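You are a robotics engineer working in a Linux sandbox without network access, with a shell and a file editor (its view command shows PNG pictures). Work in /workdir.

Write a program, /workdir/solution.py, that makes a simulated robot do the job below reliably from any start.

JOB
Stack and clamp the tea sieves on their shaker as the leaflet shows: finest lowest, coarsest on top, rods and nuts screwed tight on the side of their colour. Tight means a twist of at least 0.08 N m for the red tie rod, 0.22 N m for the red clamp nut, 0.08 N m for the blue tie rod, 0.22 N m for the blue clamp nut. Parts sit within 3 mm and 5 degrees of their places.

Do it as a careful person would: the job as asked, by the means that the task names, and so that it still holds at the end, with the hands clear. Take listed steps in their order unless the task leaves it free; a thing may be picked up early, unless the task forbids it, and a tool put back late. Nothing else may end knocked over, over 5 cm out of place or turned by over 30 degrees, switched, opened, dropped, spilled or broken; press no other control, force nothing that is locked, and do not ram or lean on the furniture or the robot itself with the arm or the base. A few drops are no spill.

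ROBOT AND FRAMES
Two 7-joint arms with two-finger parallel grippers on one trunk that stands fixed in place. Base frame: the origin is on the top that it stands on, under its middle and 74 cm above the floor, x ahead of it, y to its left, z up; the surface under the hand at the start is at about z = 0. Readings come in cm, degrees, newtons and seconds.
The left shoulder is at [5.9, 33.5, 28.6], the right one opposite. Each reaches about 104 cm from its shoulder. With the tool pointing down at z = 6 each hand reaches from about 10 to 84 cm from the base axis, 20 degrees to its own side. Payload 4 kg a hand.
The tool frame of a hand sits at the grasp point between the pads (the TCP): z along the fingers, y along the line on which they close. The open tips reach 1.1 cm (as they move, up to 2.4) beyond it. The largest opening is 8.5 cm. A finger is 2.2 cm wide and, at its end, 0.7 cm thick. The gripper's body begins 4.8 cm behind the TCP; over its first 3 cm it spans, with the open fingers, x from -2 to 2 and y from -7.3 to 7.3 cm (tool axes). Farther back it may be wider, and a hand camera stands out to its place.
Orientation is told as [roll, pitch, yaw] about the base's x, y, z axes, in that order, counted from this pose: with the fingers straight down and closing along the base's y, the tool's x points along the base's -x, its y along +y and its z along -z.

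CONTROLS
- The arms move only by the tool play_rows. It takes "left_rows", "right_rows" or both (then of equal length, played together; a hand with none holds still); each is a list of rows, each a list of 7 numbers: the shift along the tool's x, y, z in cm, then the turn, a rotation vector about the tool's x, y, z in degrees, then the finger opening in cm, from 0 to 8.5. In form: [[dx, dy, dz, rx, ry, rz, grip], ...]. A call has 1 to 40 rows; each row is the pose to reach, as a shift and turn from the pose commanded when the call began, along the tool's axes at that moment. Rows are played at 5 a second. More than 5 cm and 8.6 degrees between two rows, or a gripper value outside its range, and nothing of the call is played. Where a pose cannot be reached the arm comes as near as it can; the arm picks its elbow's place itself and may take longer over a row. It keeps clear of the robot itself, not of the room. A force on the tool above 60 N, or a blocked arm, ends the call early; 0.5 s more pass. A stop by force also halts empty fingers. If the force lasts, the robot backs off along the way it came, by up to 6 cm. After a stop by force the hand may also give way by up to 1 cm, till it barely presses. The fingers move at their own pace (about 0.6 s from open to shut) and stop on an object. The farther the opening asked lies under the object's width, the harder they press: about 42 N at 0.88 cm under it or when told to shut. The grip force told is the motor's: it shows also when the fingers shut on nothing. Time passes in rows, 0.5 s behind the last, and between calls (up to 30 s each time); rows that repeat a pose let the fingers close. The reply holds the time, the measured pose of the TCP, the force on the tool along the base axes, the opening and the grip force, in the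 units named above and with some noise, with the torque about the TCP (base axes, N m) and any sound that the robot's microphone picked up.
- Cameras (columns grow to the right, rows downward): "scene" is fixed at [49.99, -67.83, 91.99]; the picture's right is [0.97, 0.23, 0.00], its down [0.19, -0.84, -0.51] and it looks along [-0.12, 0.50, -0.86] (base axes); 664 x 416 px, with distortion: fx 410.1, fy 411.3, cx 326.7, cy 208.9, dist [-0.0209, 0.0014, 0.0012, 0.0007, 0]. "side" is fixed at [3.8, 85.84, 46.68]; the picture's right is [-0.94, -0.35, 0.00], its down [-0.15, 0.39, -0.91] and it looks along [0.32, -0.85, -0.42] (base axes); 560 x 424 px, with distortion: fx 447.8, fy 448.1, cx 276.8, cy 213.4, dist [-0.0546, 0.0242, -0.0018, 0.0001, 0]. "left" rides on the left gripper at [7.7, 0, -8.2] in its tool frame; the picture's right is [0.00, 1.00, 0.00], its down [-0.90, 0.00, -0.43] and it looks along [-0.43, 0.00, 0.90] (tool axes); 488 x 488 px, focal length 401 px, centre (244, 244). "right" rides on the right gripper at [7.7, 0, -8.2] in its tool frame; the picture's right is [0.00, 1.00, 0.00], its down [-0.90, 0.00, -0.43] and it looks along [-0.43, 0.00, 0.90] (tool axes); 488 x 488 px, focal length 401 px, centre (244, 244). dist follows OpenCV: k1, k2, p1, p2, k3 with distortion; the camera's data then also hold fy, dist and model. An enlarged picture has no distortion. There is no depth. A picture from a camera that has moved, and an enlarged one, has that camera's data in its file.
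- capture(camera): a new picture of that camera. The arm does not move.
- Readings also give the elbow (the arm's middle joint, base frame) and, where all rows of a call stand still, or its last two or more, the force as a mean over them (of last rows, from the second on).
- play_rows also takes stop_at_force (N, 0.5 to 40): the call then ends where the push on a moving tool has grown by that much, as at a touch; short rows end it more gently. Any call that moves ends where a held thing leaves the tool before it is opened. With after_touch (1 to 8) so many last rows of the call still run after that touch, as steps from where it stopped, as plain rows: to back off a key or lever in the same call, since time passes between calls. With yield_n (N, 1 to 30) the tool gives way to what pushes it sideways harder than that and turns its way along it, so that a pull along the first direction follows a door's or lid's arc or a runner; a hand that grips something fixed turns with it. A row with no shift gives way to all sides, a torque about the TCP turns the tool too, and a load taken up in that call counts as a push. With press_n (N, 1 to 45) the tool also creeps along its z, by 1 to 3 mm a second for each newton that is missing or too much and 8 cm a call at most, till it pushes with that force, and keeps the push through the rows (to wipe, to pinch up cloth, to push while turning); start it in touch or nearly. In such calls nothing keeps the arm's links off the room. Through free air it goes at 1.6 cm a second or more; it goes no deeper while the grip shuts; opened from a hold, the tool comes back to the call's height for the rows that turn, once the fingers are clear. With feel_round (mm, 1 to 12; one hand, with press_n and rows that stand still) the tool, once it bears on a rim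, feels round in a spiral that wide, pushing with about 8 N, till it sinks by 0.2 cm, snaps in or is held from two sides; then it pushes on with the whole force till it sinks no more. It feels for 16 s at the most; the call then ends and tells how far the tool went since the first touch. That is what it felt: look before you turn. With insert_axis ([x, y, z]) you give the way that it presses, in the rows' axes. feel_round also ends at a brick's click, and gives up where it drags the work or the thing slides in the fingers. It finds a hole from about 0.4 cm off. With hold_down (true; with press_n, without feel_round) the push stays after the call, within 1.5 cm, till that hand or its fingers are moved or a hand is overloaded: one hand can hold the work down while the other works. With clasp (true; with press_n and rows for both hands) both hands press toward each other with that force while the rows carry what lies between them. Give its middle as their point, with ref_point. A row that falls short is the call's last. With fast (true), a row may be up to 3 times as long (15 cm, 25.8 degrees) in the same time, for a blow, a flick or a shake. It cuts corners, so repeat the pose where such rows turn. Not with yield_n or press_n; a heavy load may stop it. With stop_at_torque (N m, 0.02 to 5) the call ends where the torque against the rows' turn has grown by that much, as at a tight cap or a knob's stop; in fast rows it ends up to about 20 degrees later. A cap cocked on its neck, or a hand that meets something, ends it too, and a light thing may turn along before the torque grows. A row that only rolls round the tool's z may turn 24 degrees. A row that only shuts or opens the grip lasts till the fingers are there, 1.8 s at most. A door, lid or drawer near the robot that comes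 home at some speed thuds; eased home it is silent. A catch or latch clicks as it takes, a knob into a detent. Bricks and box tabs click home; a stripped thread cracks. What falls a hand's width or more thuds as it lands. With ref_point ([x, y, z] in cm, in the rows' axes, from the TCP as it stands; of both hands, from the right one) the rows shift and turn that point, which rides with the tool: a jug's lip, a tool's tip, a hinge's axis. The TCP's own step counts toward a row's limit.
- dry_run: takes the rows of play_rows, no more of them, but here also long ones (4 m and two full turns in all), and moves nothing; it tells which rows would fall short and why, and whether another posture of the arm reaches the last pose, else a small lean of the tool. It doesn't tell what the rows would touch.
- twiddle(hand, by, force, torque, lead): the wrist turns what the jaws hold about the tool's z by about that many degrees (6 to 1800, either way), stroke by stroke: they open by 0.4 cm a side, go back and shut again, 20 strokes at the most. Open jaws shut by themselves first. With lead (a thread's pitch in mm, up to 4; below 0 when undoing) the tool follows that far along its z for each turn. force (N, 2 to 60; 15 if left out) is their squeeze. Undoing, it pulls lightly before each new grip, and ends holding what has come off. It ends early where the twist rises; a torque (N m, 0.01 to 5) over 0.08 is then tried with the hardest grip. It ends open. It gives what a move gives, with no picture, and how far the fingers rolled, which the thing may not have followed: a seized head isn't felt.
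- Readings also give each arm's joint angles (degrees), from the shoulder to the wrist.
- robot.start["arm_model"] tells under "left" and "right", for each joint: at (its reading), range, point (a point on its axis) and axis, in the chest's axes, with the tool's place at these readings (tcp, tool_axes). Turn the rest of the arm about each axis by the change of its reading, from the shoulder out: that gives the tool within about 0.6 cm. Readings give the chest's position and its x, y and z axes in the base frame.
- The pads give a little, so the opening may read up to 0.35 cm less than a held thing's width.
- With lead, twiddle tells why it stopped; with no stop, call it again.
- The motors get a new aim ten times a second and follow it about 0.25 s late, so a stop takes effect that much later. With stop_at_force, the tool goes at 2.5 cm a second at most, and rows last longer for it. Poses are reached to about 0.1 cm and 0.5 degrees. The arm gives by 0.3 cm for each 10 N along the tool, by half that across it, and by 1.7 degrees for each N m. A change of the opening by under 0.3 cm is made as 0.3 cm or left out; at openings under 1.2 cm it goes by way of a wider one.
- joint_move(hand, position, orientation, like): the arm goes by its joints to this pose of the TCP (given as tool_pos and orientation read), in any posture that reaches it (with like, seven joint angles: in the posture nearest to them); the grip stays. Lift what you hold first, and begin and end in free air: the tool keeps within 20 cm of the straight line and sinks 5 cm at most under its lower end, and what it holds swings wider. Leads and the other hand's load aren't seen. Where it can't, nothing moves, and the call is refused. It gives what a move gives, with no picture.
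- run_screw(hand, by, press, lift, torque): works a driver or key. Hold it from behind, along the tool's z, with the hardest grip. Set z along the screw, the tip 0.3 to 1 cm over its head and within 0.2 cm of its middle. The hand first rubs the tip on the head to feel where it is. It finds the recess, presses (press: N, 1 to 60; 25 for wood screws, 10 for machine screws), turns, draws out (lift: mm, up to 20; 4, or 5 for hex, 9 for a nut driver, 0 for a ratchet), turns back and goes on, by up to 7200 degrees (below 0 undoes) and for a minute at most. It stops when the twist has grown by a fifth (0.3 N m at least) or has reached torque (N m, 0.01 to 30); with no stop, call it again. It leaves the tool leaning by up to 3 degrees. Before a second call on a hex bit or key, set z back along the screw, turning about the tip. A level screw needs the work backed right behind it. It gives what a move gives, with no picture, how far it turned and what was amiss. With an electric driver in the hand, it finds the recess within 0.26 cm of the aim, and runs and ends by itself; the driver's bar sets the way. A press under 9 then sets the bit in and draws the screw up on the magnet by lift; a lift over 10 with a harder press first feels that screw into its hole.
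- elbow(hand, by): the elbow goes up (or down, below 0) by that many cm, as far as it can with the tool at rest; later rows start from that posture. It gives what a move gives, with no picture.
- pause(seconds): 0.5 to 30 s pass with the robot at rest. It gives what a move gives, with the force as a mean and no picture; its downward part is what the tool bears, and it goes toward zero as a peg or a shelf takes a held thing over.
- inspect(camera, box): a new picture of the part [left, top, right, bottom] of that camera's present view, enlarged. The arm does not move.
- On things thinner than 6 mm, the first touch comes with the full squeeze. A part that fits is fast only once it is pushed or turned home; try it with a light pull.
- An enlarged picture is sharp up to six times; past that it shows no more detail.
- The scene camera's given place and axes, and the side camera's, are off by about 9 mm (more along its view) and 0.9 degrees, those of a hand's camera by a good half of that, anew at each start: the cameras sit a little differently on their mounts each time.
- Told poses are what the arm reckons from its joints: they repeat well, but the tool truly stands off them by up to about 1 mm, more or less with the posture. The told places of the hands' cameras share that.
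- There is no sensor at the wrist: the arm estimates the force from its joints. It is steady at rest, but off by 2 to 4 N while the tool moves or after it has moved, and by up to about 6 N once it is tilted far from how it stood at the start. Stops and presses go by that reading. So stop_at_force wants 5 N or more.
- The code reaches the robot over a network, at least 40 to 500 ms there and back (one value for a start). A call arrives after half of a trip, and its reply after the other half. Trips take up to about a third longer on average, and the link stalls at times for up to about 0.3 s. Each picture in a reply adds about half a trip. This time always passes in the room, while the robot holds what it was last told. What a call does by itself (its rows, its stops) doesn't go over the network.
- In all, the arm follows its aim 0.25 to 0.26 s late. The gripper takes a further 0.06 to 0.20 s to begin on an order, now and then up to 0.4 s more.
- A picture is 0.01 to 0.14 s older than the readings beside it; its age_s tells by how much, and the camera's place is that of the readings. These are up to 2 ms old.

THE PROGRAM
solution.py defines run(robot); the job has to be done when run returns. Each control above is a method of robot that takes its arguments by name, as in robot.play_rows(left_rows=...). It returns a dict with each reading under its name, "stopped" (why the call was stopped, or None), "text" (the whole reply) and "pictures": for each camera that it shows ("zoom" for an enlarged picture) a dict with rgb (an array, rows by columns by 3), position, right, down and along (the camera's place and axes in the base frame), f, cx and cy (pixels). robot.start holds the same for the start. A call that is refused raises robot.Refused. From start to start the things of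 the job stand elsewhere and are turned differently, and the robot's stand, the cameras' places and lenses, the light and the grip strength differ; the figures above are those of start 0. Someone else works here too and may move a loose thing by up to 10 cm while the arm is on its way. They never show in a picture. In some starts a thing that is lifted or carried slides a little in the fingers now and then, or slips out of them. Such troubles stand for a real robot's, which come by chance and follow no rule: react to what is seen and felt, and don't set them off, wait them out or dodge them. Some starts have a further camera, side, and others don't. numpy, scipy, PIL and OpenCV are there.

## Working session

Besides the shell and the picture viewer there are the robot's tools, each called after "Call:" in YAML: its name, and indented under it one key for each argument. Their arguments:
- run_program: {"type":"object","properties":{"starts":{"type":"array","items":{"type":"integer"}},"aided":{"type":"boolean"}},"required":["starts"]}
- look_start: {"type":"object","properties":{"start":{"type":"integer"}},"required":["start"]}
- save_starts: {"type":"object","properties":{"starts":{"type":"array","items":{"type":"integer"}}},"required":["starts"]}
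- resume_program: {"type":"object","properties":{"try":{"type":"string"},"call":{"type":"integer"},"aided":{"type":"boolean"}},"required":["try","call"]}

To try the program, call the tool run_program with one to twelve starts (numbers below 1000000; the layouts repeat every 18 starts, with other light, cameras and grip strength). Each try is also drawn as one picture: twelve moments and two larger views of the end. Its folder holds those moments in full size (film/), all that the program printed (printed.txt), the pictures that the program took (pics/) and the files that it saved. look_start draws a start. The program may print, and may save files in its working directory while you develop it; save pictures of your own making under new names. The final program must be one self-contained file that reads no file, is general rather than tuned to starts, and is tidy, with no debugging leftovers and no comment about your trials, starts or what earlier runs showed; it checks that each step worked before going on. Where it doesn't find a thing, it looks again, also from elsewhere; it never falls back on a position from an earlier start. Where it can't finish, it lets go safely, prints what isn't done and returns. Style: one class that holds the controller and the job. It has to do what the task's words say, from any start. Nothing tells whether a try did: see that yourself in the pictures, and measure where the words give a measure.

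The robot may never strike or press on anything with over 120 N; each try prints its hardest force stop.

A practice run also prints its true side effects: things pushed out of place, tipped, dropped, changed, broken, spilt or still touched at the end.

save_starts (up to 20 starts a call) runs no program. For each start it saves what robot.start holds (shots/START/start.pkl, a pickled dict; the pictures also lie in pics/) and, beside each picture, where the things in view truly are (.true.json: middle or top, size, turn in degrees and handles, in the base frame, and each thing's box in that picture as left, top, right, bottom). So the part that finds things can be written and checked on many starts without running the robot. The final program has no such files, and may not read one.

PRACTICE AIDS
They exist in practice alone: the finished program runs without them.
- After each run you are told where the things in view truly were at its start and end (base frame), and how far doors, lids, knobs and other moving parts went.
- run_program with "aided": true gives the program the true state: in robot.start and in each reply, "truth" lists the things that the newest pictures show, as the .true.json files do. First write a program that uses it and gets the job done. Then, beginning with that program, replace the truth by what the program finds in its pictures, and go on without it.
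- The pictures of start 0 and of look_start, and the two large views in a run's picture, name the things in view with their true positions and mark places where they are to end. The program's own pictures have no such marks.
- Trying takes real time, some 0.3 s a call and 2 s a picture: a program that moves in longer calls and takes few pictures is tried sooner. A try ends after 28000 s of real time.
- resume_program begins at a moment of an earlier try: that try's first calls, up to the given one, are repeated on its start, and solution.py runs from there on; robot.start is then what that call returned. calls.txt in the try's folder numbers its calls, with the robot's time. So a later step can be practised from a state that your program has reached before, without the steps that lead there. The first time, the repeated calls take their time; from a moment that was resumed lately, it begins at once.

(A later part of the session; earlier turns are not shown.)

```bash
cd /workdir; ls; ls src dev runs; cat src/00_head.py src/20_geom.py src/50_fit.py
```

```text
dev
pics
runs
shots
solution.py
src
start0
dev:
base.py
e1.py
e2.py
e3.py
m.png
mont.py
off.py
pk.py
scenes0.png
scenes1.png
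scenes2.png
t.py
t2.py
v1.py
v2.py

runs:
002_start0
003_start0
004_start0
006_start8
006_start9
007_start0
007_start1
007_start13
007_start4
007_start7
007_start8
008_start0
009_start0
010_start0
011_start0
012_start0

src:
00_head.py
20_geom.py
50_fit.py
"""Stack the tea sieves on their shaker and clamp them, in the order of the leaflet.

Lengths are in cm and angles in degrees. A part's pose is the middle of its underside (pos)
and its axes (rot). The heading of a hand is the direction in which its camera stands out.
"""
from types import SimpleNamespace as Bag

import cv2
import numpy as np
from scipy import ndimage
from scipy.optimize import least_squares, linear_sum_assignment
from scipy.spatial.transform import Rotation

UP = np.array([0.0, 0.0, 1.0])
LEVEL = np.eye(3)
HANDS = ("left", "right")
OUTWARD = {"left": 1, "right": -1}

# The hand camera's nominal place and its right, down and viewing directions, in the tool frame.
EYE = np.array([7.7, 0.0, -8.17])
EYE_AXES = np.array([[0.0, 1.0, 0.0], [-0.9024, 0.0, -0.4309], [-0.4309, 0.0, 0.9024]]).T

# The shaker: height of its plate, distance of a stud from its middle, radius of a colour mark.
PLATE_Z, STUD_REACH, MARK_RADIUS = 5.0, 7.0, 1.68

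# Half sections (radius, height) of the round parts.
SECTIONS = {
    "sieve": [(0, .65), (3.38, .65), (3.38, 2.3), (3.58, 2.5), (3.79, 2.5), (3.79, .6), (3.3, .6),
              (3.3, 0), (3.1, 0), (3.1, .5), (0, .5)],
    "pan": [(0, .2), (3.38, .2), (3.38, 2.3), (3.58, 2.5), (3.79, 2.5), (3.79, 0), (0, 0)],
    "lid": [(0, 2.7), (.7, 2.7), (.9, 2.5), (.9, 1.0), (3.7, 1.0), (3.79, .9), (3.79, .6),
            (3.3, .6), (3.3, 0), (0, 0)],
    "buffer": [(.45, .1), (.45, 1.1), (.55, 1.2), (1.09, 1.2), (1.09, 0), (.55, 0)],
    "washer": [(.43, .07), (.43, .33), (.5, .4), (1.29, .4), (1.29, 0), (.5, 0)],
    "nut": [(.42, 0), (.42, 1.6), (.72, 1.6), (1.53, 1.6), (1.64, 1.5), (1.64, .4), (.72, .4),
            (.72, 0)],
    "rod": [(0, 18.3), (.31, 18.3), (.39, 18.1), (.39, 14.0), (.79, 14.0), (.79, 10.0), (.6, 10.0),
            (.6, 3.6), (1.18, 3.0), (1.18, 0), (0, 0)],
    "mark": [(0, 0), (MARK_RADIUS, 0), (0, -.1)],
}
# The clamp bar: half length, half width, thickness, and its holes (place, radius).
BAR_SIZE = (8.7, 1.8, 1.2)
BAR_HOLES = ((-STUD_REACH, .6), (0.0, 1.15), (STUD_REACH, .6))


class SieveStacker:
    """The controller of both arms, their sight and the job."""

    # ------------------------------------------------------------------ geometry

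    @staticmethod
    def wrap(angle):
        return (angle + 180.0) % 360.0 - 180.0

    @staticmethod
    def toward(angle):
        """The level unit vector (or vectors) of a direction."""
        angle = np.radians(angle)
        return np.stack([np.cos(angle), np.sin(angle), np.zeros_like(angle)], axis=-1)

    @staticmethod
    def bearing(vector):
        return np.degrees(np.arctan2(vector[1], vector[0]))

    @staticmethod
    def turn(rotation_vector):
        return Rotation.from_rotvec(rotation_vector, degrees=True).as_matrix()

    @staticmethod
    def turn_vector(rot):
        return Rotation.from_matrix(rot).as_rotvec(degrees=True)

    @staticmethod
    def lean_of(axis):
        """The rotation vector that takes the vertical onto this axis."""
        normal = np.array([-axis[1], axis[0], 0.0])
        sine = np.linalg.norm(normal)
        if sine < 1e-9:
            return np.array([0.0 if axis[2] > 0 else 180.0, 0.0, 0.0])
        return normal / sine * np.degrees(np.arctan2(sine, axis[2]))

    @staticmethod
    def tilt(rot):
        return np.degrees(np.arccos(np.clip(rot[2, 2], -1, 1)))

    def frame(self, heading, lean=(0.0, 0.0, 0.0)):
        """The tool's axes with the fingers down, at a heading, leaned by a rotation vector."""
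        upright = np.array([self.toward(heading), self.toward(heading - 90.0), -UP]).T
        return self.turn(lean) @ upright

    def heading_and_lean(self, rot):
        lean = self.lean_of(-rot[:, 2])
        return self.bearing(self.turn(-lean) @ rot[:, 0]), lean

    # ------------------------------------------------------------------ pictures and outlines

    def make_view(self, hand, picture, gap):
        """A picture with the pose of the hand that took it."""
        left, _, right = np.linalg.svd(np.array([picture[k] for k in ("right", "down", "along")]).T
                                       @ EYE_AXES.T)
        rot = left @ right
        lens = np.array([[picture["f"], 0, picture["cx"] - 0.5],
                         [0, picture["f"], picture["cy"] - 0.5], [0, 0, 1]])
        view = Bag(hand=hand, rgb=np.asarray(picture["rgb"], np.float32), lens=lens, gap=gap,
                   tool_rot=rot, tool_pos=np.array(picture["position"], float) - rot @ EYE)
        return self.mounted(view, self.mount[hand])

    def mounted(self, view, mount):
        """Sets a view's camera pose from the shift and turn of the camera on its mount."""
        view.eye = view.tool_pos + view.tool_rot @ (EYE + mount[:3])
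        view.axes = view.tool_rot @ self.turn(mount[3:]) @ EYE_AXES
        return view

    @staticmethod
    def project(view, points):
        rays = (points - view.eye) @ (view.axes @ view.lens.T)
        return rays[..., :2] / np.maximum(rays[..., 2:], 0.5)

    @staticmethod
    def cast(view, pixels, height):
        """Where the rays through these pixels meet a level plane."""
        rays = np.c_[pixels, np.ones(len(pixels))] @ (view.axes @ np.linalg.inv(view.lens)).T
        return view.eye + rays * ((height - view.eye[2]) / rays[:, 2:])

    @staticmethod
    def read(image, pixels):
        """The image's values at pixels given as an array [.., n, 2]."""
        grid = pixels.reshape(-1, pixels.shape[-2], 2).astype(np.float32)
        values = [cv2.remap(image, grid[i:i + 30000], None, cv2.INTER_LINEAR)
                  for i in range(0, len(grid), 30000)]
        return np.concatenate(values).reshape(pixels.shape[:-1] + image.shape[2:])

    def in_sight(self, view, points, border=3):
        """Which points fall inside the picture and are not behind the fingers."""
        pixels = self.project(view, points)
        size = np.array(view.rgb.shape[1::-1])
        seen = np.all((pixels > border) & (pixels < size - 1 - border), axis=-1)
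        eye = (view.eye - view.tool_pos) @ view.tool_rot
        rays = (points - view.eye) @ view.tool_rot + 1e-9
        half, tip = view.gap / 2 - 0.08, self.finger_reach(view.gap) + 0.08
        for wide, thick, end in ((1.2, 0.9, tip), (1.2, 1.6, tip - 0.5), (2.1, 3.6, tip - 3.8)):
            for side in (-1, 1):
                a = (np.array([-wide, side * half, -6.0]) - eye) / rays
                b = (np.array([wide, side * (half + thick), end]) - eye) / rays
                enter, leave = np.minimum(a, b).max(-1), np.maximum(a, b).min(-1)
                seen &= ~((enter < leave) & (enter < 1) & (leave > 0))
        return seen

    def solid(self, kind, points):
        """Which points, in a part's own frame, lie inside its material."""
        x, y, z = np.moveaxis(points, -1, 0)
        if kind == "bar":
            inside = (abs(x) < BAR_SIZE[0] - .02) & (abs(y) < BAR_SIZE[1] - .02)
            for place, radius in BAR_HOLES:
                inside &= np.hypot(x - place, y) > radius + .02
            return inside & (z > .02) & (z < BAR_SIZE[2] - .02)
        if kind not in self.sections:
            grid = np.zeros((2000, 500), np.uint8)
            corners = np.round(np.array(SECTIONS[kind]) * 100 + (0, 50)).astype(np.int32)
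            self.sections[kind] = cv2.erode(cv2.fillPoly(grid, [corners], 1), np.ones((5, 5))) > 0
        return self.sections[kind][np.clip(z * 100 + 50.5, 0, 1999).astype(int),
                                   np.minimum(np.hypot(x, y) * 100 + 0.5, 499).astype(int)]

    def outline(self, view, kind, pos, rot):
        """Points and tangents, in the part's frame, of the edges that a view shows of a part."""
        eye = (view.eye - pos) @ rot
        rings, lines = [], []
        if kind == "bar":
            long, wide, thick = BAR_SIZE
            rings = [((place, 0, thick), radius) for place, radius in BAR_HOLES]
            corners = np.array([(long, wide), (-long, wide), (-long, -wide), (long, -wide)])
            lines = [(np.r_[corners[i - 1], z], np.r_[corners[i], z])
                     for i in range(4) for z in (0, thick)]
        else:
            section = SECTIONS[kind]
            rings = [((0, 0, z), radius) for radius, z in section if radius > 0]
            for (radius, z), (next_radius, next_z) in zip(section, section[1:]):
                if radius == next_radius and z > next_z + 0.5 and np.hypot(*eye[:2]) > radius + 2:
                    spread = np.degrees(np.arccos(radius / np.hypot(*eye[:2])))
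                    for flank in radius * self.toward(self.bearing(eye) + np.r_[-spread, spread]):
                        lines.append((flank + z * UP, flank + next_z * UP))
        points, tangents = [], []
        for middle, radius in rings:
            angles = np.linspace(0, 360, int(24 + 14 * radius), endpoint=False)
            points.append(middle + radius * self.toward(angles))
            tangents.append(self.toward(angles + 90))
        for start, end in lines:
            length = np.linalg.norm(end - start)
            points.append(np.linspace(start, end, int(3 + length / 0.35))[1:-1])
            tangents.append(np.tile((end - start) / length, (len(points[-1]), 1)))
        points, tangents = np.concatenate(points), np.concatenate(tangents)
        rays = (eye - points) / np.linalg.norm(eye - points, axis=1, keepdims=True)
        steps = np.linspace(0.2, 4.3 if kind == "rod" else 2.2, 40)[:, None, None] ** 2
        seen = ~self.solid(kind, points + steps * rays).any(0)
        seen &= self.in_sight(view, pos + points @ rot.T)
        return points[seen], tangents[seen]

    def draw(self, view, edges, pos, rot):
        """The pixels of a part's edge points and the edges' normals there."""
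        points, tangents = edges
        pixels = self.project(view, pos + points @ rot.T)
        along = self.project(view, pos + (points + 0.01 * tangents) @ rot.T) - pixels
        along /= np.linalg.norm(along, axis=1, keepdims=True) + 1e-12
        return pixels, along[:, ::-1] * (1, -1)

    @staticmethod
    def edge_field(rgb, blur):
        """Each pixel's edge direction, as cosine and sine of twice its angle, fading where flat."""
        shade = cv2.GaussianBlur(np.log(rgb + 25), (0, 0), blur)
        dx = cv2.Sobel(shade, cv2.CV_32F, 1, 0, scale=blur / 8)
        dy = cv2.Sobel(shade, cv2.CV_32F, 0, 1, scale=blur / 8)
        xx, yy, xy = (dx * dx).sum(2), (dy * dy).sum(2), (dx * dy).sum(2)
        near = cv2.GaussianBlur(xx + yy, (0, 0), 2 * blur)
        return np.dstack([xx - yy, 2 * xy]) / (0.5 * (xx + yy + near) + 0.035 ** 2)[..., None]

    def slide(self, view, kind, pos, rot, span):
        """Shifts a pose across the view, by up to span, to where its outline meets most edges."""
        edges = self.outline(view, kind, pos, rot)
        if len(edges[0]) < 12:
            return 0.0, pos
        middle = pos + rot @ edges[0].mean(0)
        scale = view.lens[0, 0] / max((middle - view.eye) @ view.axes[:, 2], 1.0)
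        step = max(1, round(span * scale / 22))
        fields = vars(view).setdefault("fields", {})
        if step not in fields:
            fields[step] = self.edge_field(view.rgb, max(1.0, 0.8 * step))
        pixels, normals = self.draw(view, edges, pos, rot)
        count = int(span * scale / step + 1)
        shifts = step * np.mgrid[-count:count + 1, -count:count + 1].reshape(2, -1).T
        wanted = np.c_[normals[:, 0] ** 2 - normals[:, 1] ** 2, 2 * normals.prod(1)]
        found = self.read(fields[step], shifts[:, None] + pixels)
        match = found.reshape(len(shifts), -1) @ wanted.ravel() / len(pixels)
        return match.max(), pos + view.axes[:, :2] @ shifts[match.argmax()] / scale

    def trace(self, view, pixels, normals, reach):
        """For each pixel the distance along its normal to the likeliest edge, and its strength."""
        if not hasattr(view, "shade"):
            view.shade = cv2.GaussianBlur(np.sqrt(view.rgb + 10), (0, 0), 0.9)
        steps = np.arange(-np.ceil(reach) - 2, np.ceil(reach) + 2.1, 0.5)
        across = pixels[:, None] + steps[:, None] * normals[:, None]
        along = (normals[:, ::-1] * (1, -1))[:, None]
        profile = sum(self.read(view.shade, across + k * along) for k in (-1.5, 0, 1.5)) / 3
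        slope = np.linalg.norm(ndimage.gaussian_filter1d(profile, 1.2, axis=1, order=1), axis=2) * 2
        before, here, after = slope[:, 2:-4], slope[:, 3:-3], slope[:, 4:-2]
        steps = steps[3:-3]
        merit = here / (here + 0.25) * np.exp(-0.7 * (steps / reach) ** 2)
        merit *= (here >= before) & (here > after)
        pick = np.arange(len(pixels)), merit.argmax(1)
        bend = np.minimum(before[pick] - 2 * here[pick] + after[pick], -1e-6)
        offsets = steps[pick[1]] + 0.25 * np.clip((before[pick] - after[pick]) / bend, -1, 1)
        return offsets, here[pick] * (merit[pick] > 0)

    def refine(self, view, kind, pos, rot, slack, about=None):
        """Pulls an outline onto the picture's edges.

        slack is how far the pose may stray from its first value (or from the place `about`): along
        x, y and z and round them. Returns the pose and the share of the outline that is borne out.
        """
        edges = self.outline(view, kind, pos, rot)
        if len(edges[0]) < 12:
            return Bag(pos=pos, rot=rot, share=0.0)
        pivot = edges[0].mean(0) * UP
        first_rot, first = rot, (pos if about is None else about) + rot @ pivot
        scale = view.lens[0, 0] / max((first - view.eye) @ view.axes[:, 2], 1.0)
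        grain = max(0.7, 0.015 * scale)

        def posed(change):
            turned = self.turn(change[3:]) @ first_rot
            return first + change[:3] - turned @ pivot, turned

        change = np.r_[pos + rot @ pivot - first, 0, 0, 0]
        stiffness = np.diag(1.0 / np.square(slack))
        for reach in grain * np.array([5, 4, 3, 3, 2, 2]):
            edges = self.outline(view, kind, *posed(change))
            if len(edges[0]) < 12:
                return Bag(pos=pos, rot=rot, share=0.0)
            pixels, normals = self.draw(view, edges, *posed(change))
            offsets, strength = self.trace(view, pixels, normals, reach)
            slopes = np.array([((self.draw(view, edges, *posed(change + nudge))[0] - pixels)
                                * normals).sum(1) for nudge in np.eye(6) * 0.01]).T * 100
            trust = strength ** 2 / (strength ** 2 + 0.1 ** 2)
            step = np.zeros(6)
            for _ in range(4):
                misses = offsets - slopes @ step
                weights = trust / (1 + (misses / (0.35 * reach)) ** 2) / (3 * grain) ** 2
                step = np.linalg.solve(slopes.T * weights @ slopes + stiffness,
                                       slopes.T @ (weights * offsets) - stiffness @ change)
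            change += step
        pos, rot = posed(change)
        return Bag(pos=pos, rot=rot, share=np.mean(trust * (abs(misses) < 1.2 * grain)))

    def fit(self, view, kind, guesses, span, slack, keep=3):
        """The best pose of a part in a view, starting from several guessed poses."""
        starts = [(*self.slide(view, kind, pos, rot, span), pos, rot) for pos, rot in guesses]
        starts.sort(key=lambda start: -start[0])
        fits = []
        for _, shifted, pos, rot in starts[:keep]:
            if kind != "rod" and slack[2] < slack[0]:
                shifted = self.cast(view, self.project(view, shifted[None]), pos[2])[0]
            fits.append(self.refine(view, kind, shifted, rot, slack, about=pos))
        return max(fits, key=lambda found: found.share)

    def solve_mount(self, views, middle, angle, mount):
        """The camera's mount and the shaker's place that best explain the colour marks seen."""
        sightings = []
        for view in views:
            for side in (1, -1):
                stud = middle + side * STUD_REACH * self.toward(angle)
                found = self.fit(view, "mark", [(stud, LEVEL)], 1.6, (5, 5, 1, .01, .01, .01))
                edges = self.outline(view, "mark", found.pos, LEVEL)
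                if found.share > 0.6 and len(edges[0]) > 30:
                    pixels, normals = self.draw(view, edges, found.pos, LEVEL)
                    offsets, _ = self.trace(view, pixels, normals, 1.5)
                    sightings.append((view, side, pixels + offsets[:, None] * normals))

        def misses(values):
            result = [values[:6] * 0.02]
            for view, side, pixels in sightings:
                stud = np.r_[values[6:8], PLATE_Z] + side * STUD_REACH * self.toward(values[8])
                rim = self.cast(self.mounted(view, values[:6]), pixels, PLATE_Z)
                result.append(np.linalg.norm(rim - stud, axis=1) - values[9])
            return np.concatenate(result)

        best = least_squares(misses, np.r_[mount, middle[:2], angle, MARK_RADIUS],
                             loss="soft_l1", f_scale=0.05)
        best = least_squares(misses, best.x, loss="cauchy", f_scale=0.04)
        agreeing = np.sum(abs(best.fun[6:]) < 0.08) / 47
        return Bag(mount=best.x[:6], middle=np.r_[best.x[6:8], PLATE_Z], angle=best.x[8],
                   marks=agreeing, spread=np.median(abs(best.fun)))

    @staticmethod
    def finger_reach(gap):
        """How far the finger tips stand beyond the TCP at an opening."""
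        return 2.4 - 5.715 + np.sqrt(5.715 ** 2 - (gap / 2 - 0.55) ** 2)
```

```bash
cd /workdir; cat dev/off.py dev/pk.py dev/v1.py; cat dev/e2.py
```

```text
import glob,pickle,sys,time
sys.path.insert(0,'dev')
from pk import sheet
exec(''.join(open(f).read() for f in sorted(glob.glob('src/*.py'))))
np.set_printoptions(suppress=True,linewidth=200,precision=2)
def blank():
    s=SieveStacker.__new__(SieveStacker); s.mount={h:np.zeros(6) for h in HANDS}; s.sections={}
    return s
def calibrated(run,verbose=False):
    s=blank(); A=pickle.load(open(run+'/pics.pkl','rb'))
    for h in HANDS:
        P=[p for p in A if p['tag']=='cal' and p['hand']==h]; t=time.time()
        r=s.solve_mount([s.make_view(h,p,8.5) for p in P],np.r_[P[0]['shaker'][0],5],P[0]['shaker'][1],np.zeros(6)); s.mount[h]=r.mount
        if verbose: print(run[-7:],h[0],r.mount,r.middle,'%.2f %.1f %.3f'%(r.angle,r.marks,r.spread),'%.1fs'%(time.time()-t))
    return s,A
def overlay(s,v,kind,f,up=1):
    im=cv2.resize(np.clip(v.rgb,0,255).astype(np.uint8),None,fx=up,fy=up,interpolation=cv2.INTER_CUBIC)
    e=s.outline(v,kind,f.pos,f.rot)
    if len(e[0]):
        px,n=s.draw(v,e,f.pos,f.rot)
        for p in (px+.5)*up-.5: cv2.circle(im,(int(p[0]*16),int(p[1]*16)),20,(0,255,255),-1,cv2.LINE_AA,4)
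    return im
import sys,glob,pickle,re
from PIL import Image, ImageDraw
def sheet(items,cols,size,out='dev/m.png'):
    rows=(len(items)+cols-1)//cols
    M=Image.new('RGB',(size*min(cols,len(items)),size*rows))
    for k,(tag,a) in enumerate(items):
        im=Image.fromarray(a); im.thumbnail((size,size),Image.LANCZOS)
        ImageDraw.Draw(im).text((2,2),tag,fill=(255,255,0))
        M.paste(im,((k%cols)*size,(k//cols)*size))
    M.save(out)
if __name__=='__main__':
    P=pickle.load(open(glob.glob(f'runs/{sys.argv[1]}*')[0]+'/pics.pkl','rb'))
    sheet([(f"{i} {p['tag']}",p['rgb']) for i,p in enumerate(P) if re.search(sys.argv[2],f"{i} {p['tag']}")],int(sys.argv[3]),int(sys.argv[4]))
from types import SimpleNamespace as Bag
from scipy import ndimage
def mkview(pic):
    A=np.array([pic['right'],pic['down'],pic['along']]).T
    u,_,vt=np.linalg.svd(A); A=u@vt
    return Bag(rgb=pic['rgb'].astype(np.float32),eye=np.array(pic['position'],float),axes=A,K=np.array([[pic['f'],0,pic['cx']-.5],[0,pic['f'],pic['cy']-.5],[0,0,1]]))
def project(v,P):
    q=(np.asarray(P)-v.eye)@v.axes@v.K.T
    return q[...,:2]/q[...,2:]
def plan(v,scale=8):
    half=v.eye[2]*0.95; n=int(2*half*scale); o=v.eye[:2]-half
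    H=v.K@v.axes.T@np.array([[1/scale,0,o[0]-v.eye[0]],[0,1/scale,o[1]-v.eye[1]],[0,0,-v.eye[2]]])
    im=cv2.warpPerspective(v.rgb,H,(n,n),flags=cv2.INTER_LINEAR|cv2.WARP_INVERSE_MAP,borderMode=cv2.BORDER_REPLICATE)
    ok=cv2.warpPerspective(np.ones(v.rgb.shape[:2],np.uint8),H,(n,n),flags=cv2.INTER_NEAREST|cv2.WARP_INVERSE_MAP)
    return im,ok,o
def field(im):
    g=cv2.GaussianBlur(np.log(im+25),(0,0),0.8)
    gx=cv2.Sobel(g,cv2.CV_32F,1,0)/8; gy=cv2.Sobel(g,cv2.CV_32F,0,1)/8
    xx,yy,xy=(gx*gx).sum(2),(gy*gy).sum(2),(gx*gy).sum(2)
    n=xx+yy+0.06**2
    return (xx-yy)/n,2*xy/n
def ringscore(F,r):
    m=int(r+3); y,x=np.mgrid[-m:m+1,-m:m+1]; d=np.hypot(x,y); a=np.arctan2(y,x)
    w=np.exp(-.5*((d-r)/.6)**2); w/=w.sum()
    return cv2.filter2D(F[0],-1,w*np.cos(2*a))+cv2.filter2D(F[1],-1,w*np.sin(2*a))
def sample(v,P):
    uv=project(v,P).astype(np.float32).reshape(1,-1,2)
    return cv2.remap(v.rgb,uv,None,cv2.INTER_LINEAR)[0].reshape(*np.shape(P)[:-1],3)
def find_shaker(views):
    best=(0,None,None)
    for v in views:
        im,ok,o=plan(v); F=[f*ok for f in field(im)]
        k=v.eye[2]/(v.eye[2]-5.5)
        S=np.minimum(ringscore(F,4.3*k*8),ringscore(F,3.7*k*8))
        for j,i in np.argwhere((S==ndimage.maximum_filter(S,15))&(S>.25)):
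            c=v.eye[:2]+(o+np.array([i,j])/8-v.eye[:2])/k
            a=np.radians(np.arange(0,360,2.)); u=np.c_[np.cos(a),np.sin(a),0*a]
            col=sample(v,np.r_[c,5]+7*u[:,None]+1.25*u[None,::12])+20
            red=np.clip(np.log(col[...,0]/col[...,1:].max(-1)),-.1,.3).mean(1); blue=np.clip(np.log(col[...,2]/col[...,:2].max(-1)),-.1,.3).mean(1)
            sc=np.minimum(red,np.roll(blue,90))+.2*(red+np.roll(blue,90)); m=sc.argmax()
            if sc[m]*S[j,i]>best[0]: best=(sc[m]*S[j,i],c,m*2.)
    return best
import numpy as np, cv2, pickle, time
from scipy.spatial.transform import Rotation as Rot
R0=np.diag([-1.,1.,-1.]); DOWN=np.array([0,0,-1.])
def wrap(a): return (a+180)%360-180
def frame(psi,tilt=(0,0,0)):
    c,s=np.cos(np.radians(psi)),np.sin(np.radians(psi))
    return Rot.from_rotvec(tilt,degrees=True).as_matrix()@np.array([[c,s,0],[s,-c,0],[0,0,-1.]])
def split(R):
    ax=np.cross(DOWN,R[:,2]); n=np.linalg.norm(ax)
    t=ax/n*np.degrees(np.arctan2(n,DOWN@R[:,2])) if n>1e-9 else np.zeros(3)
    x=Rot.from_rotvec(-t,degrees=True).apply(R[:,0])
    return np.degrees(np.arctan2(x[1],x[0])),t
BASE={'left':np.array([6,33.]),'right':np.array([6,-33.])}
class B:
    def __init__(s,robot):
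        s.r=robot; s.last=robot.start; s.grip={h:min(8.5,s.last[h+'_finger_gap']) for h in('left','right')}
        for h in s.grip:
            if s.last[h+'_grip_force']>5: s.grip[h]=max(0,s.grip[h]-0.9)
        s.pics=[]
    def pose(s,h): return np.array(s.last[h+'_tool_pos'],float), Rot.from_euler('xyz',s.last[h+'_orientation'],degrees=True).as_matrix()@R0
    def call(s,name,**k):
        r=getattr(s.r,name)(**k)
        if 'left_tool_pos' in r: s.last=r
        return r
    def show(s,h,tag=''):
        l=s.last
        extra={k:v for k,v in l.items() if not k.startswith(('left_','right_','chest','left joints','right joints','stopped')) and k not in('text','clock','pictures','truth','stopped','arm_model')}
        print(tag,'t',l['clock'],'p',l[h+'_tool_pos'],'o',l[h+'_orientation'],'F',l[h+'_wrist_force'],'T',l[h+'_wrist_torque'],'gap',l[h+'_finger_gap'],l[h+'_grip_force'],'q',[round(a) for a in l[h+'_joint angles']],(l['stopped'] or '')[:60],extra or '')
    def polar(s,h,p):
        d=np.asarray(p)[:2]-BASE[h]; return np.hypot(*d),np.degrees(np.arctan2(d[1],d[0]))
    def play(s,h,poses,**k):
        for i in range(0,len(poses),40):
            p0,Rc=s.pose(h)
            rows=[[*map(float,Rc.T@(p-p0)),*map(float,Rot.from_matrix(Rc.T@R).as_rotvec(degrees=True)),float(s.grip[h])] for p,R in poses[i:i+40]]
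            r=s.call('play_rows',**{h+'_rows':rows},**k)
            if r['stopped']: break
        return r
    def line(s,h,p,R=None,step=4.0,**k):
        p0,Rc=s.pose(h); R=Rc if R is None else R; p=np.array(p,float)
        rv=Rot.from_matrix(Rc.T@R).as_rotvec()
        n=int(max(1,np.ceil(np.linalg.norm(p-p0)/step),np.ceil(np.degrees(np.linalg.norm(rv))/8)))
        return s.play(h,[(p0+(p-p0)*i/n,Rc@Rot.from_rotvec(rv*i/n).as_matrix()) for i in range(1,n+1)],**k)
    def swing(s,h,p,R,**k):
        p0,Rc=s.pose(h); p=np.array(p,float)
        def enc(p,R):
            r,a=s.polar(h,p); psi,t=split(R)
            return np.r_[r,a,p[2],wrap(psi-a),Rot.from_euler('z',-a,degrees=True).apply(t)]
        def dec(v):
            a=np.radians(v[1])
            return np.r_[BASE[h]+v[0]*np.array([np.cos(a),np.sin(a)]),v[2]],frame(v[3]+v[1],Rot.from_euler('z',a).apply(v[4:]))
        A,Z=enc(p0,Rc),enc(p,R)
        fine=[dec(A+(Z-A)*u) for u in np.linspace(0,1,21)]
        m=max(max(np.linalg.norm(a[0]-b[0])/4.3,np.degrees(Rot.from_matrix(a[1].T@b[1]).magnitude())/7.6) for a,b in zip(fine,fine[1:]))
        n=max(1,int(np.ceil(m*20)))
        return s.play(h,[dec(A+(Z-A)*i/n) for i in range(1,n+1)],**k)
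    def setgrip(s,h,g):
        s.grip[h]=g
        return s.call('play_rows',**{h+'_rows':[[0,0,0,0,0,0,g]]*2})
    def snap(s,h,tag=''):
        pic=s.r.capture(camera=h)['pictures'][h]; pic['tag']=tag; pic['hand']=h
        if h in BASE: pic['tool']=s.pose(h); pic['q']=s.last[h+'_joint angles']
        s.pics.append(pic); return pic
    def save(s): pickle.dump(s.pics,open('pics.pkl','wb'))
    def zoom(s,h,P,half,tag='',tool=False):
        s.call('pause',seconds=.5)
        p,R=s.pose(h)
        if tool: P=p+R@np.array(P,float)
        c=p+R@np.array([7.7,0,-8.2]); rt=R@[0,1,0]; dn=R@[-.9024,0,-.431]; al=R@[-.431,0,.9024]
        d=np.array(P)-c; z=d@al; w=min(244,max(41,401*half/z)); u=np.clip(244+401*(d@rt)/z,w,488-w); v=np.clip(244+401*(d@dn)/z,w,488-w)
        pic=s.r.inspect(camera=h,box=[int(u-w),int(v-w),int(u+w),int(v+w)])['pictures']['zoom']
        pic.update(tag=tag,hand=h,tool=(p,R),P=P,gap=s.last[h+'_finger_gap']); s.pics.append(pic); s.save(); return pic
    def fine(s,h,p,R):
        s.line(h,p,R)
        for k in range(4):
            s.call('pause',seconds=.5)
            q,Rc=s.pose(h); e=np.array(p)-q
            if np.linalg.norm(e[:2])<.05: break
            s.call('play_rows',**{h+'_rows':[[*map(float,Rc.T@e*.8),0,0,0,s.grip[h]]]})
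    def rel(s,h,d,n=1,**k):
        d=s.pose(h)[1].T@np.array(d,float)
        return s.call('play_rows',**{h+'_rows':[[*map(float,d*i/n),0,0,0,s.grip[h]] for i in range(1,n+1)]},**k)
    def truth(s,name):
        for t in s.last.get('truth',[]):
            if name in t['name']: print('   truth',t['name'],t['centre'],t['yaw'],t['tilt'],t['foot_top_z'],{k:v for k,v in t.items() if k not in('name','centre','size','yaw','tilt','foot_top_z')} or '')
```

```bash
cd /workdir; cat dev/v2.py; python3 - <<'E'
import pickle
for r in ('008','009','010'):
    P=pickle.load(open(f'runs/{r}_start0/pics.pkl','rb'))
    print(r,[(i,p['tag'],p['hand'][0]) for i,p in enumerate(P)])
E
cat shots/0/pics/000_scene.true.json | head -c 1500; ls shots/0 shots/0/pics
```

```text
from scipy.optimize import least_squares
def circle(c,r,n=72):
    a=np.arange(n)*2*np.pi/n; u=np.c_[np.cos(a),np.sin(a),0*a]
    return np.asarray(c)+r*u,np.c_[-u[:,1],u[:,0],0*a]
def trace(v,P,T,reach,w=None):
    uv=project(v,P); t=project(v,P+0.01*T)-uv; t/=np.linalg.norm(t,axis=1)[:,None]; n=np.c_[t[:,1],-t[:,0]]
    s=np.arange(-reach-1,reach+1.01,.25)
    g=(uv[:,None]+s[None,:,None]*n[:,None]).astype(np.float32)
    prof=cv2.remap(cv2.GaussianBlur(v.rgb,(0,0),.7),g,None,cv2.INTER_CUBIC)
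    d=ndimage.gaussian_filter1d(prof,2.5,axis=1,order=1)*4
    m=np.linalg.norm(d,axis=2) if w is None else np.abs(d@w)
    k=m[:,4:-4].argmax(1)+4; i=np.arange(len(k))
    a,b,c=m[i,k-1],m[i,k],m[i,k+1]; off=s[k]+.25*np.clip(.5*(a-c)/(a-2*b+c-1e-9),-1,1)
    return uv+off[:,None]*n,b
def onplane(v,uv,z):
    d=np.c_[uv,np.ones(len(uv))]@np.linalg.inv(v.K).T@v.axes.T
    return v.eye+d*((z-v.eye[2])/d[:,2:])
def fitc(v,c,r,reaches=(8,3,2),w=None):
    c=np.array(c,float)
    for reach in reaches:
        uv,m=trace(v,*circle(c,r),reach,w); Q=onplane(v,uv,c[2])[:,:2]
        x=least_squares(lambda x:np.linalg.norm(Q-x[:2],axis=1)-x[2],np.r_[c[:2],r],loss='cauchy',f_scale=.02).x
        c[:2]=x[:2]
    res=np.linalg.norm(Q-x[:2],axis=1)-x[2]
    return c,x[2],uv[np.abs(res)<.04],np.mean(np.abs(res)<.04)
def coarse(v,c,r,span,ch):
    g=np.arange(-span,span+.01,.1); G=np.stack(np.meshgrid(g,g,[0]),-1).reshape(-1,3)+c
    def f(rr):
        col=sample(v,G[:,None]+circle([0,0,0],rr,16)[0])+20
        return np.log(col[...,ch]/col[...,1]).mean(1)
    return G[(f(r-.2)-f(r+.2)).argmax()]
008 [(0, 'over rod', 'r'), (1, 'rodtop', 'r'), (2, 'rod hover', 'r'), (3, 'rod held', 'r'), (4, 'rod over stud', 'r'), (5, 'rod on stud', 'r'), (6, 'rod tight', 'r'), (7, 'over rod', 'r'), (8, 'rodtop', 'r'), (9, 'rod hover', 'r'), (10, 'rod held', 'r'), (11, 'rod over stud', 'r'), (12, 'rod on stud', 'r'), (13, 'rod tight', 'r')]
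009 [(0, 'pan far', 'l'), (1, 'pan hover', 'l'), (2, 'pan held', 'l'), (3, 'pan placed', 'l'), (4, 'purple far', 'l'), (5, 'purple hover', 'l'), (6, 'purple held', 'l'), (7, 'purple placed', 'l'), (8, 'green far', 'l'), (9, 'green hover', 'l'), (10, 'green held', 'l'), (11, 'green placed', 'l'), (12, 'lid far', 'l'), (13, 'lid hover', 'l'), (14, 'lid held', 'l'), (15, 'lid placed', 'l')]
010 [(0, 'red hover', 'l'), (1, '', 'l'), (2, 'blue test hover', 'l'), (3, 'blue test held', 'l'), (4, 'blue test placed', 'l'), (5, 'yellow hover', 'r'), (6, 'yellow held', 'r'), (7, 'yellow placed', 'r'), (8, 'orange hover', 'l'), (9, 'orange held', 'l'), (10, 'orange placed', 'l'), (11, 'red test hover', 'l'), (12, 'red test held', 'l'), (13, 'red test placed', 'l'), (14, 'lid hover', 'l'), (15, 'lid held', 'l'), (16, 'lid placed', 'l'), (17, 'bar far', 'r'), (18, 'bar hover', 'r'), (19, 'bar held', 'r'), (20, 'bar hole', 'r'), (21, 'bar on', 'r'), (22, 'bar placed', 'r'), (23, 'buffer far', 'r'), (24, 'buffer hover', 'r'), (25, 'buffer held', 'r'), (26, 'buffer over', 'r'), (27, 'buffer down', 'r'), (28, 'buffer placed', 'r'), (29, 'buffer far', 'r'), (30, 'buffer hover', 'r'), (31, 'buffer held', 'r'), (32, 'buffer over', 'r'), (33, 'buffer down', 'r'), (34, 'buffer placed', 'r'), (35, 'washer far', 'r'), (36, 'washer hover', 'r'), (37, 'washer held', 'r'), (38, 'washer over', 'r'), (39, 'washer down', 'r'), (40, 'washer placed', 'r'), (41, 'washer far', 'r'), (42, 'washer hover', 'r'), (43, 'washer held', 'r'), (44, 'washer over', 'r'), (45, 'washer down', 'r'), (46, 'washer placed', 'r'), (47, 'red clamp far', 'r'), (48, 'red clamp hover', 'r'), (49, 'red clamp held', 'r'), (50, 'red clamp over', 'r'), (51, 'red clamp down', 'r'), (52, 'red clamp placed', 'r'), (53, 'blue clamp far',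 'r'), (54, 'blue clamp hover', 'r'), (55, 'blue clamp hover', 'r'), (56, 'blue clamp held', 'r'), (57, 'blue clamp over', 'r'), (58, 'blue clamp down', 'r'), (59, 'blue clamp placed', 'r')]
{"time_s": 0.0, "things": [{"name": "steel receiver pan", "centre": [49.3, 12.1, 1.3], "size": [7.6, 7.6, 2.5], "yaw": 22.0, "tilt": 0, "foot_top_z": [0.0, 2.5], "box": [372, 117, 400, 142]}, {"name": "purple test sieve", "centre": [30.6, 16.5, 1.3], "size": [7.6, 7.6, 2.5], "yaw": -61.0, "tilt": 0, "foot_top_z": [0.0, 2.5], "box": [313, 95, 339, 119]}, {"name": "blue test sieve", "centre": [12.6, -16.7, 1.3], "size": [7.6, 7.6, 2.5], "yaw": -77.0, "tilt": 0, "foot_top_z": [0.0, 2.5], "box": [214, 174, 244, 202]}, {"name": "green test sieve", "centre": [46.9, 39.2, 1.3], "size": [7.6, 7.6, 2.5], "yaw": 13.0, "tilt": 0, "foot_top_z": [0.0, 2.5], "box": [384, 54, 405, 75]}, {"name": "yellow test sieve", "centre": [12.1, 15.2, 1.3], "size": [7.6, 7.6, 2.5], "yaw": 90.0, "tilt": 0, "foot_top_z": [0.0, 2.5], "box": [251, 88, 278, 112]}, {"name": "orange test sieve", "centre": [14.6, -0.4, 1.3], "size": [7.6, 7.6, 2.5], "yaw": 48.0, "tilt": 0, "foot_top_z": [0.0, 2.5], "box": [242, 128, 270, 154]}, {"name": "red test sieve", "centre": [23.3, 37.4, 1.3], "size": [7.6, 7.6, 2.5], "yaw": 124.0, "tilt": 0, "foot_top_z": [0.0, 2.5], "box": [307, 45, 319, 65]}, {"name": "sieve lid", "centre": [54.3, 25.0, 1.4], "size": [7.6, 7.6, 2.7], "yaw": -168.0, "tilt": 0, "foot_top_z": [0.0, 2.7], "box": [396, 92, 422, 112]}, {"name": "clamp bar", "centre": [54.0, -35.0, 0.6], "size": [17.4, 3.6, 1.2], "yaw": 11.0, "tilt": 0, "foot_top_z": [0.0, 1.2], "box": [335, 281, 412, 301]}, {"name": "rubber shots/0:
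pics
start.pkl

shots/0/pics:
000_left.json
000_left.png
000_left.true.json
000_right.json
000_right.png
000_right.true.json
000_scene.json
000_scene.png
000_scene.true.json
000_side.json
000_side.png
000_side.true.json
```

View /workdir/start0/pics/000_scene.png

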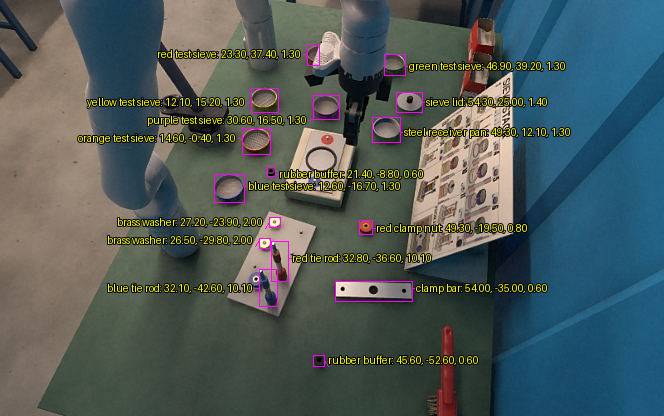

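```bash
cd /workdir; python3 dev/pk.py 009 'far|hover|held' 4 380; grep truth runs/009_start0/log.txt | head -20; python3 -c "
import json
for t in json.load(open('shots/0/pics/000_scene.true.json'))['things']: print(t['name'],t['centre'],t['yaw'],t['foot_top_z'])"
```

```text
   truth steel receiver pan [34.5, -5.0, 7.4] 23.0 0 [6.2, 8.7] 
   truth steel receiver pan [34.5, -5.0, 6.3] 23.0 0 [5.0, 7.5] 
   truth steel receiver pan [34.5, -5.1, 6.3] 23.0 0 [5.0, 7.5] 
   truth steel receiver pan [34.5, -5.1, 6.3] 23.0 0 [5.0, 7.5] 
   truth purple test sieve [34.5, -5.0, 10.1] -61.0 1 [8.8, 11.4] 
   truth purple test sieve [34.6, -5.1, 8.2] -61.0 0 [6.9, 9.5] 
   truth purple test sieve [34.6, -5.1, 8.2] -61.0 0 [6.9, 9.4] 
   truth purple test sieve [34.6, -5.1, 8.2] -61.0 0 [6.9, 9.4] 
   truth green test sieve [34.4, -5.0, 11.9] 12.0 0 [10.6, 13.2] 
   truth green test sieve [34.4, -5.0, 10.1] 12.0 0 [8.8, 11.3] 
   truth green test sieve [34.5, -5.0, 10.0] 12.0 0 [8.8, 11.3] 
   truth green test sieve [34.4, -5.0, 10.1] 12.0 0 [8.8, 11.3] 
   truth sieve lid [34.5, -5.0, 13.9] -168.0 1 [12.4, 15.3] 
   truth sieve lid [34.6, -5.0, 12.1] -167.0 0 [10.7, 13.4] 
   truth sieve lid [34.6, -5.0, 12.0] -167.0 0 [10.7, 13.4] 
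   truth sieve lid [34.6, -5.0, 12.1] -167.0 0 [10.7, 13.4] 
steel receiver pan [49.3, 12.1, 1.3] 22.0 [0.0, 2.5]
purple test sieve [30.6, 16.5, 1.3] -61.0 [0.0, 2.5]
blue test sieve [12.6, -16.7, 1.3] -77.0 [0.0, 2.5]
green test sieve [46.9, 39.2, 1.3] 13.0 [0.0, 2.5]
yellow test sieve [12.1, 15.2, 1.3] 90.0 [0.0, 2.5]
orange test sieve [14.6, -0.4, 1.3] 48.0 [0.0, 2.5]
red test sieve [23.3, 37.4, 1.3] 124.0 [0.0, 2.5]
sieve lid [54.3, 25.0, 1.4] -168.0 [0.0, 2.7]
clamp bar [54.0, -35.0, 0.6] 11.0 [0.0, 1.2]
rubber buffer [21.4, -8.8, 0.6] 109.0 [0.0, 1.2]
brass washer [27.2, -23.9, 2.0] -97.0 [1.8, 2.2]
rubber buffer [45.6, -52.6, 0.6] 87.0 [0.0, 1.2]
brass washer [26.5, -29.8, 2.0] -97.0 [1.8, 2.2]
red tie rod [32.8, -36.6, 10.1] -97.0 [1.0, 19.3]
blue tie rod [32.1, -42.6, 10.1] -97.0 [1.0, 19.3]
red clamp nut [49.3, -19.5, 0.8] 146.0 [0.0, 1.6]
```

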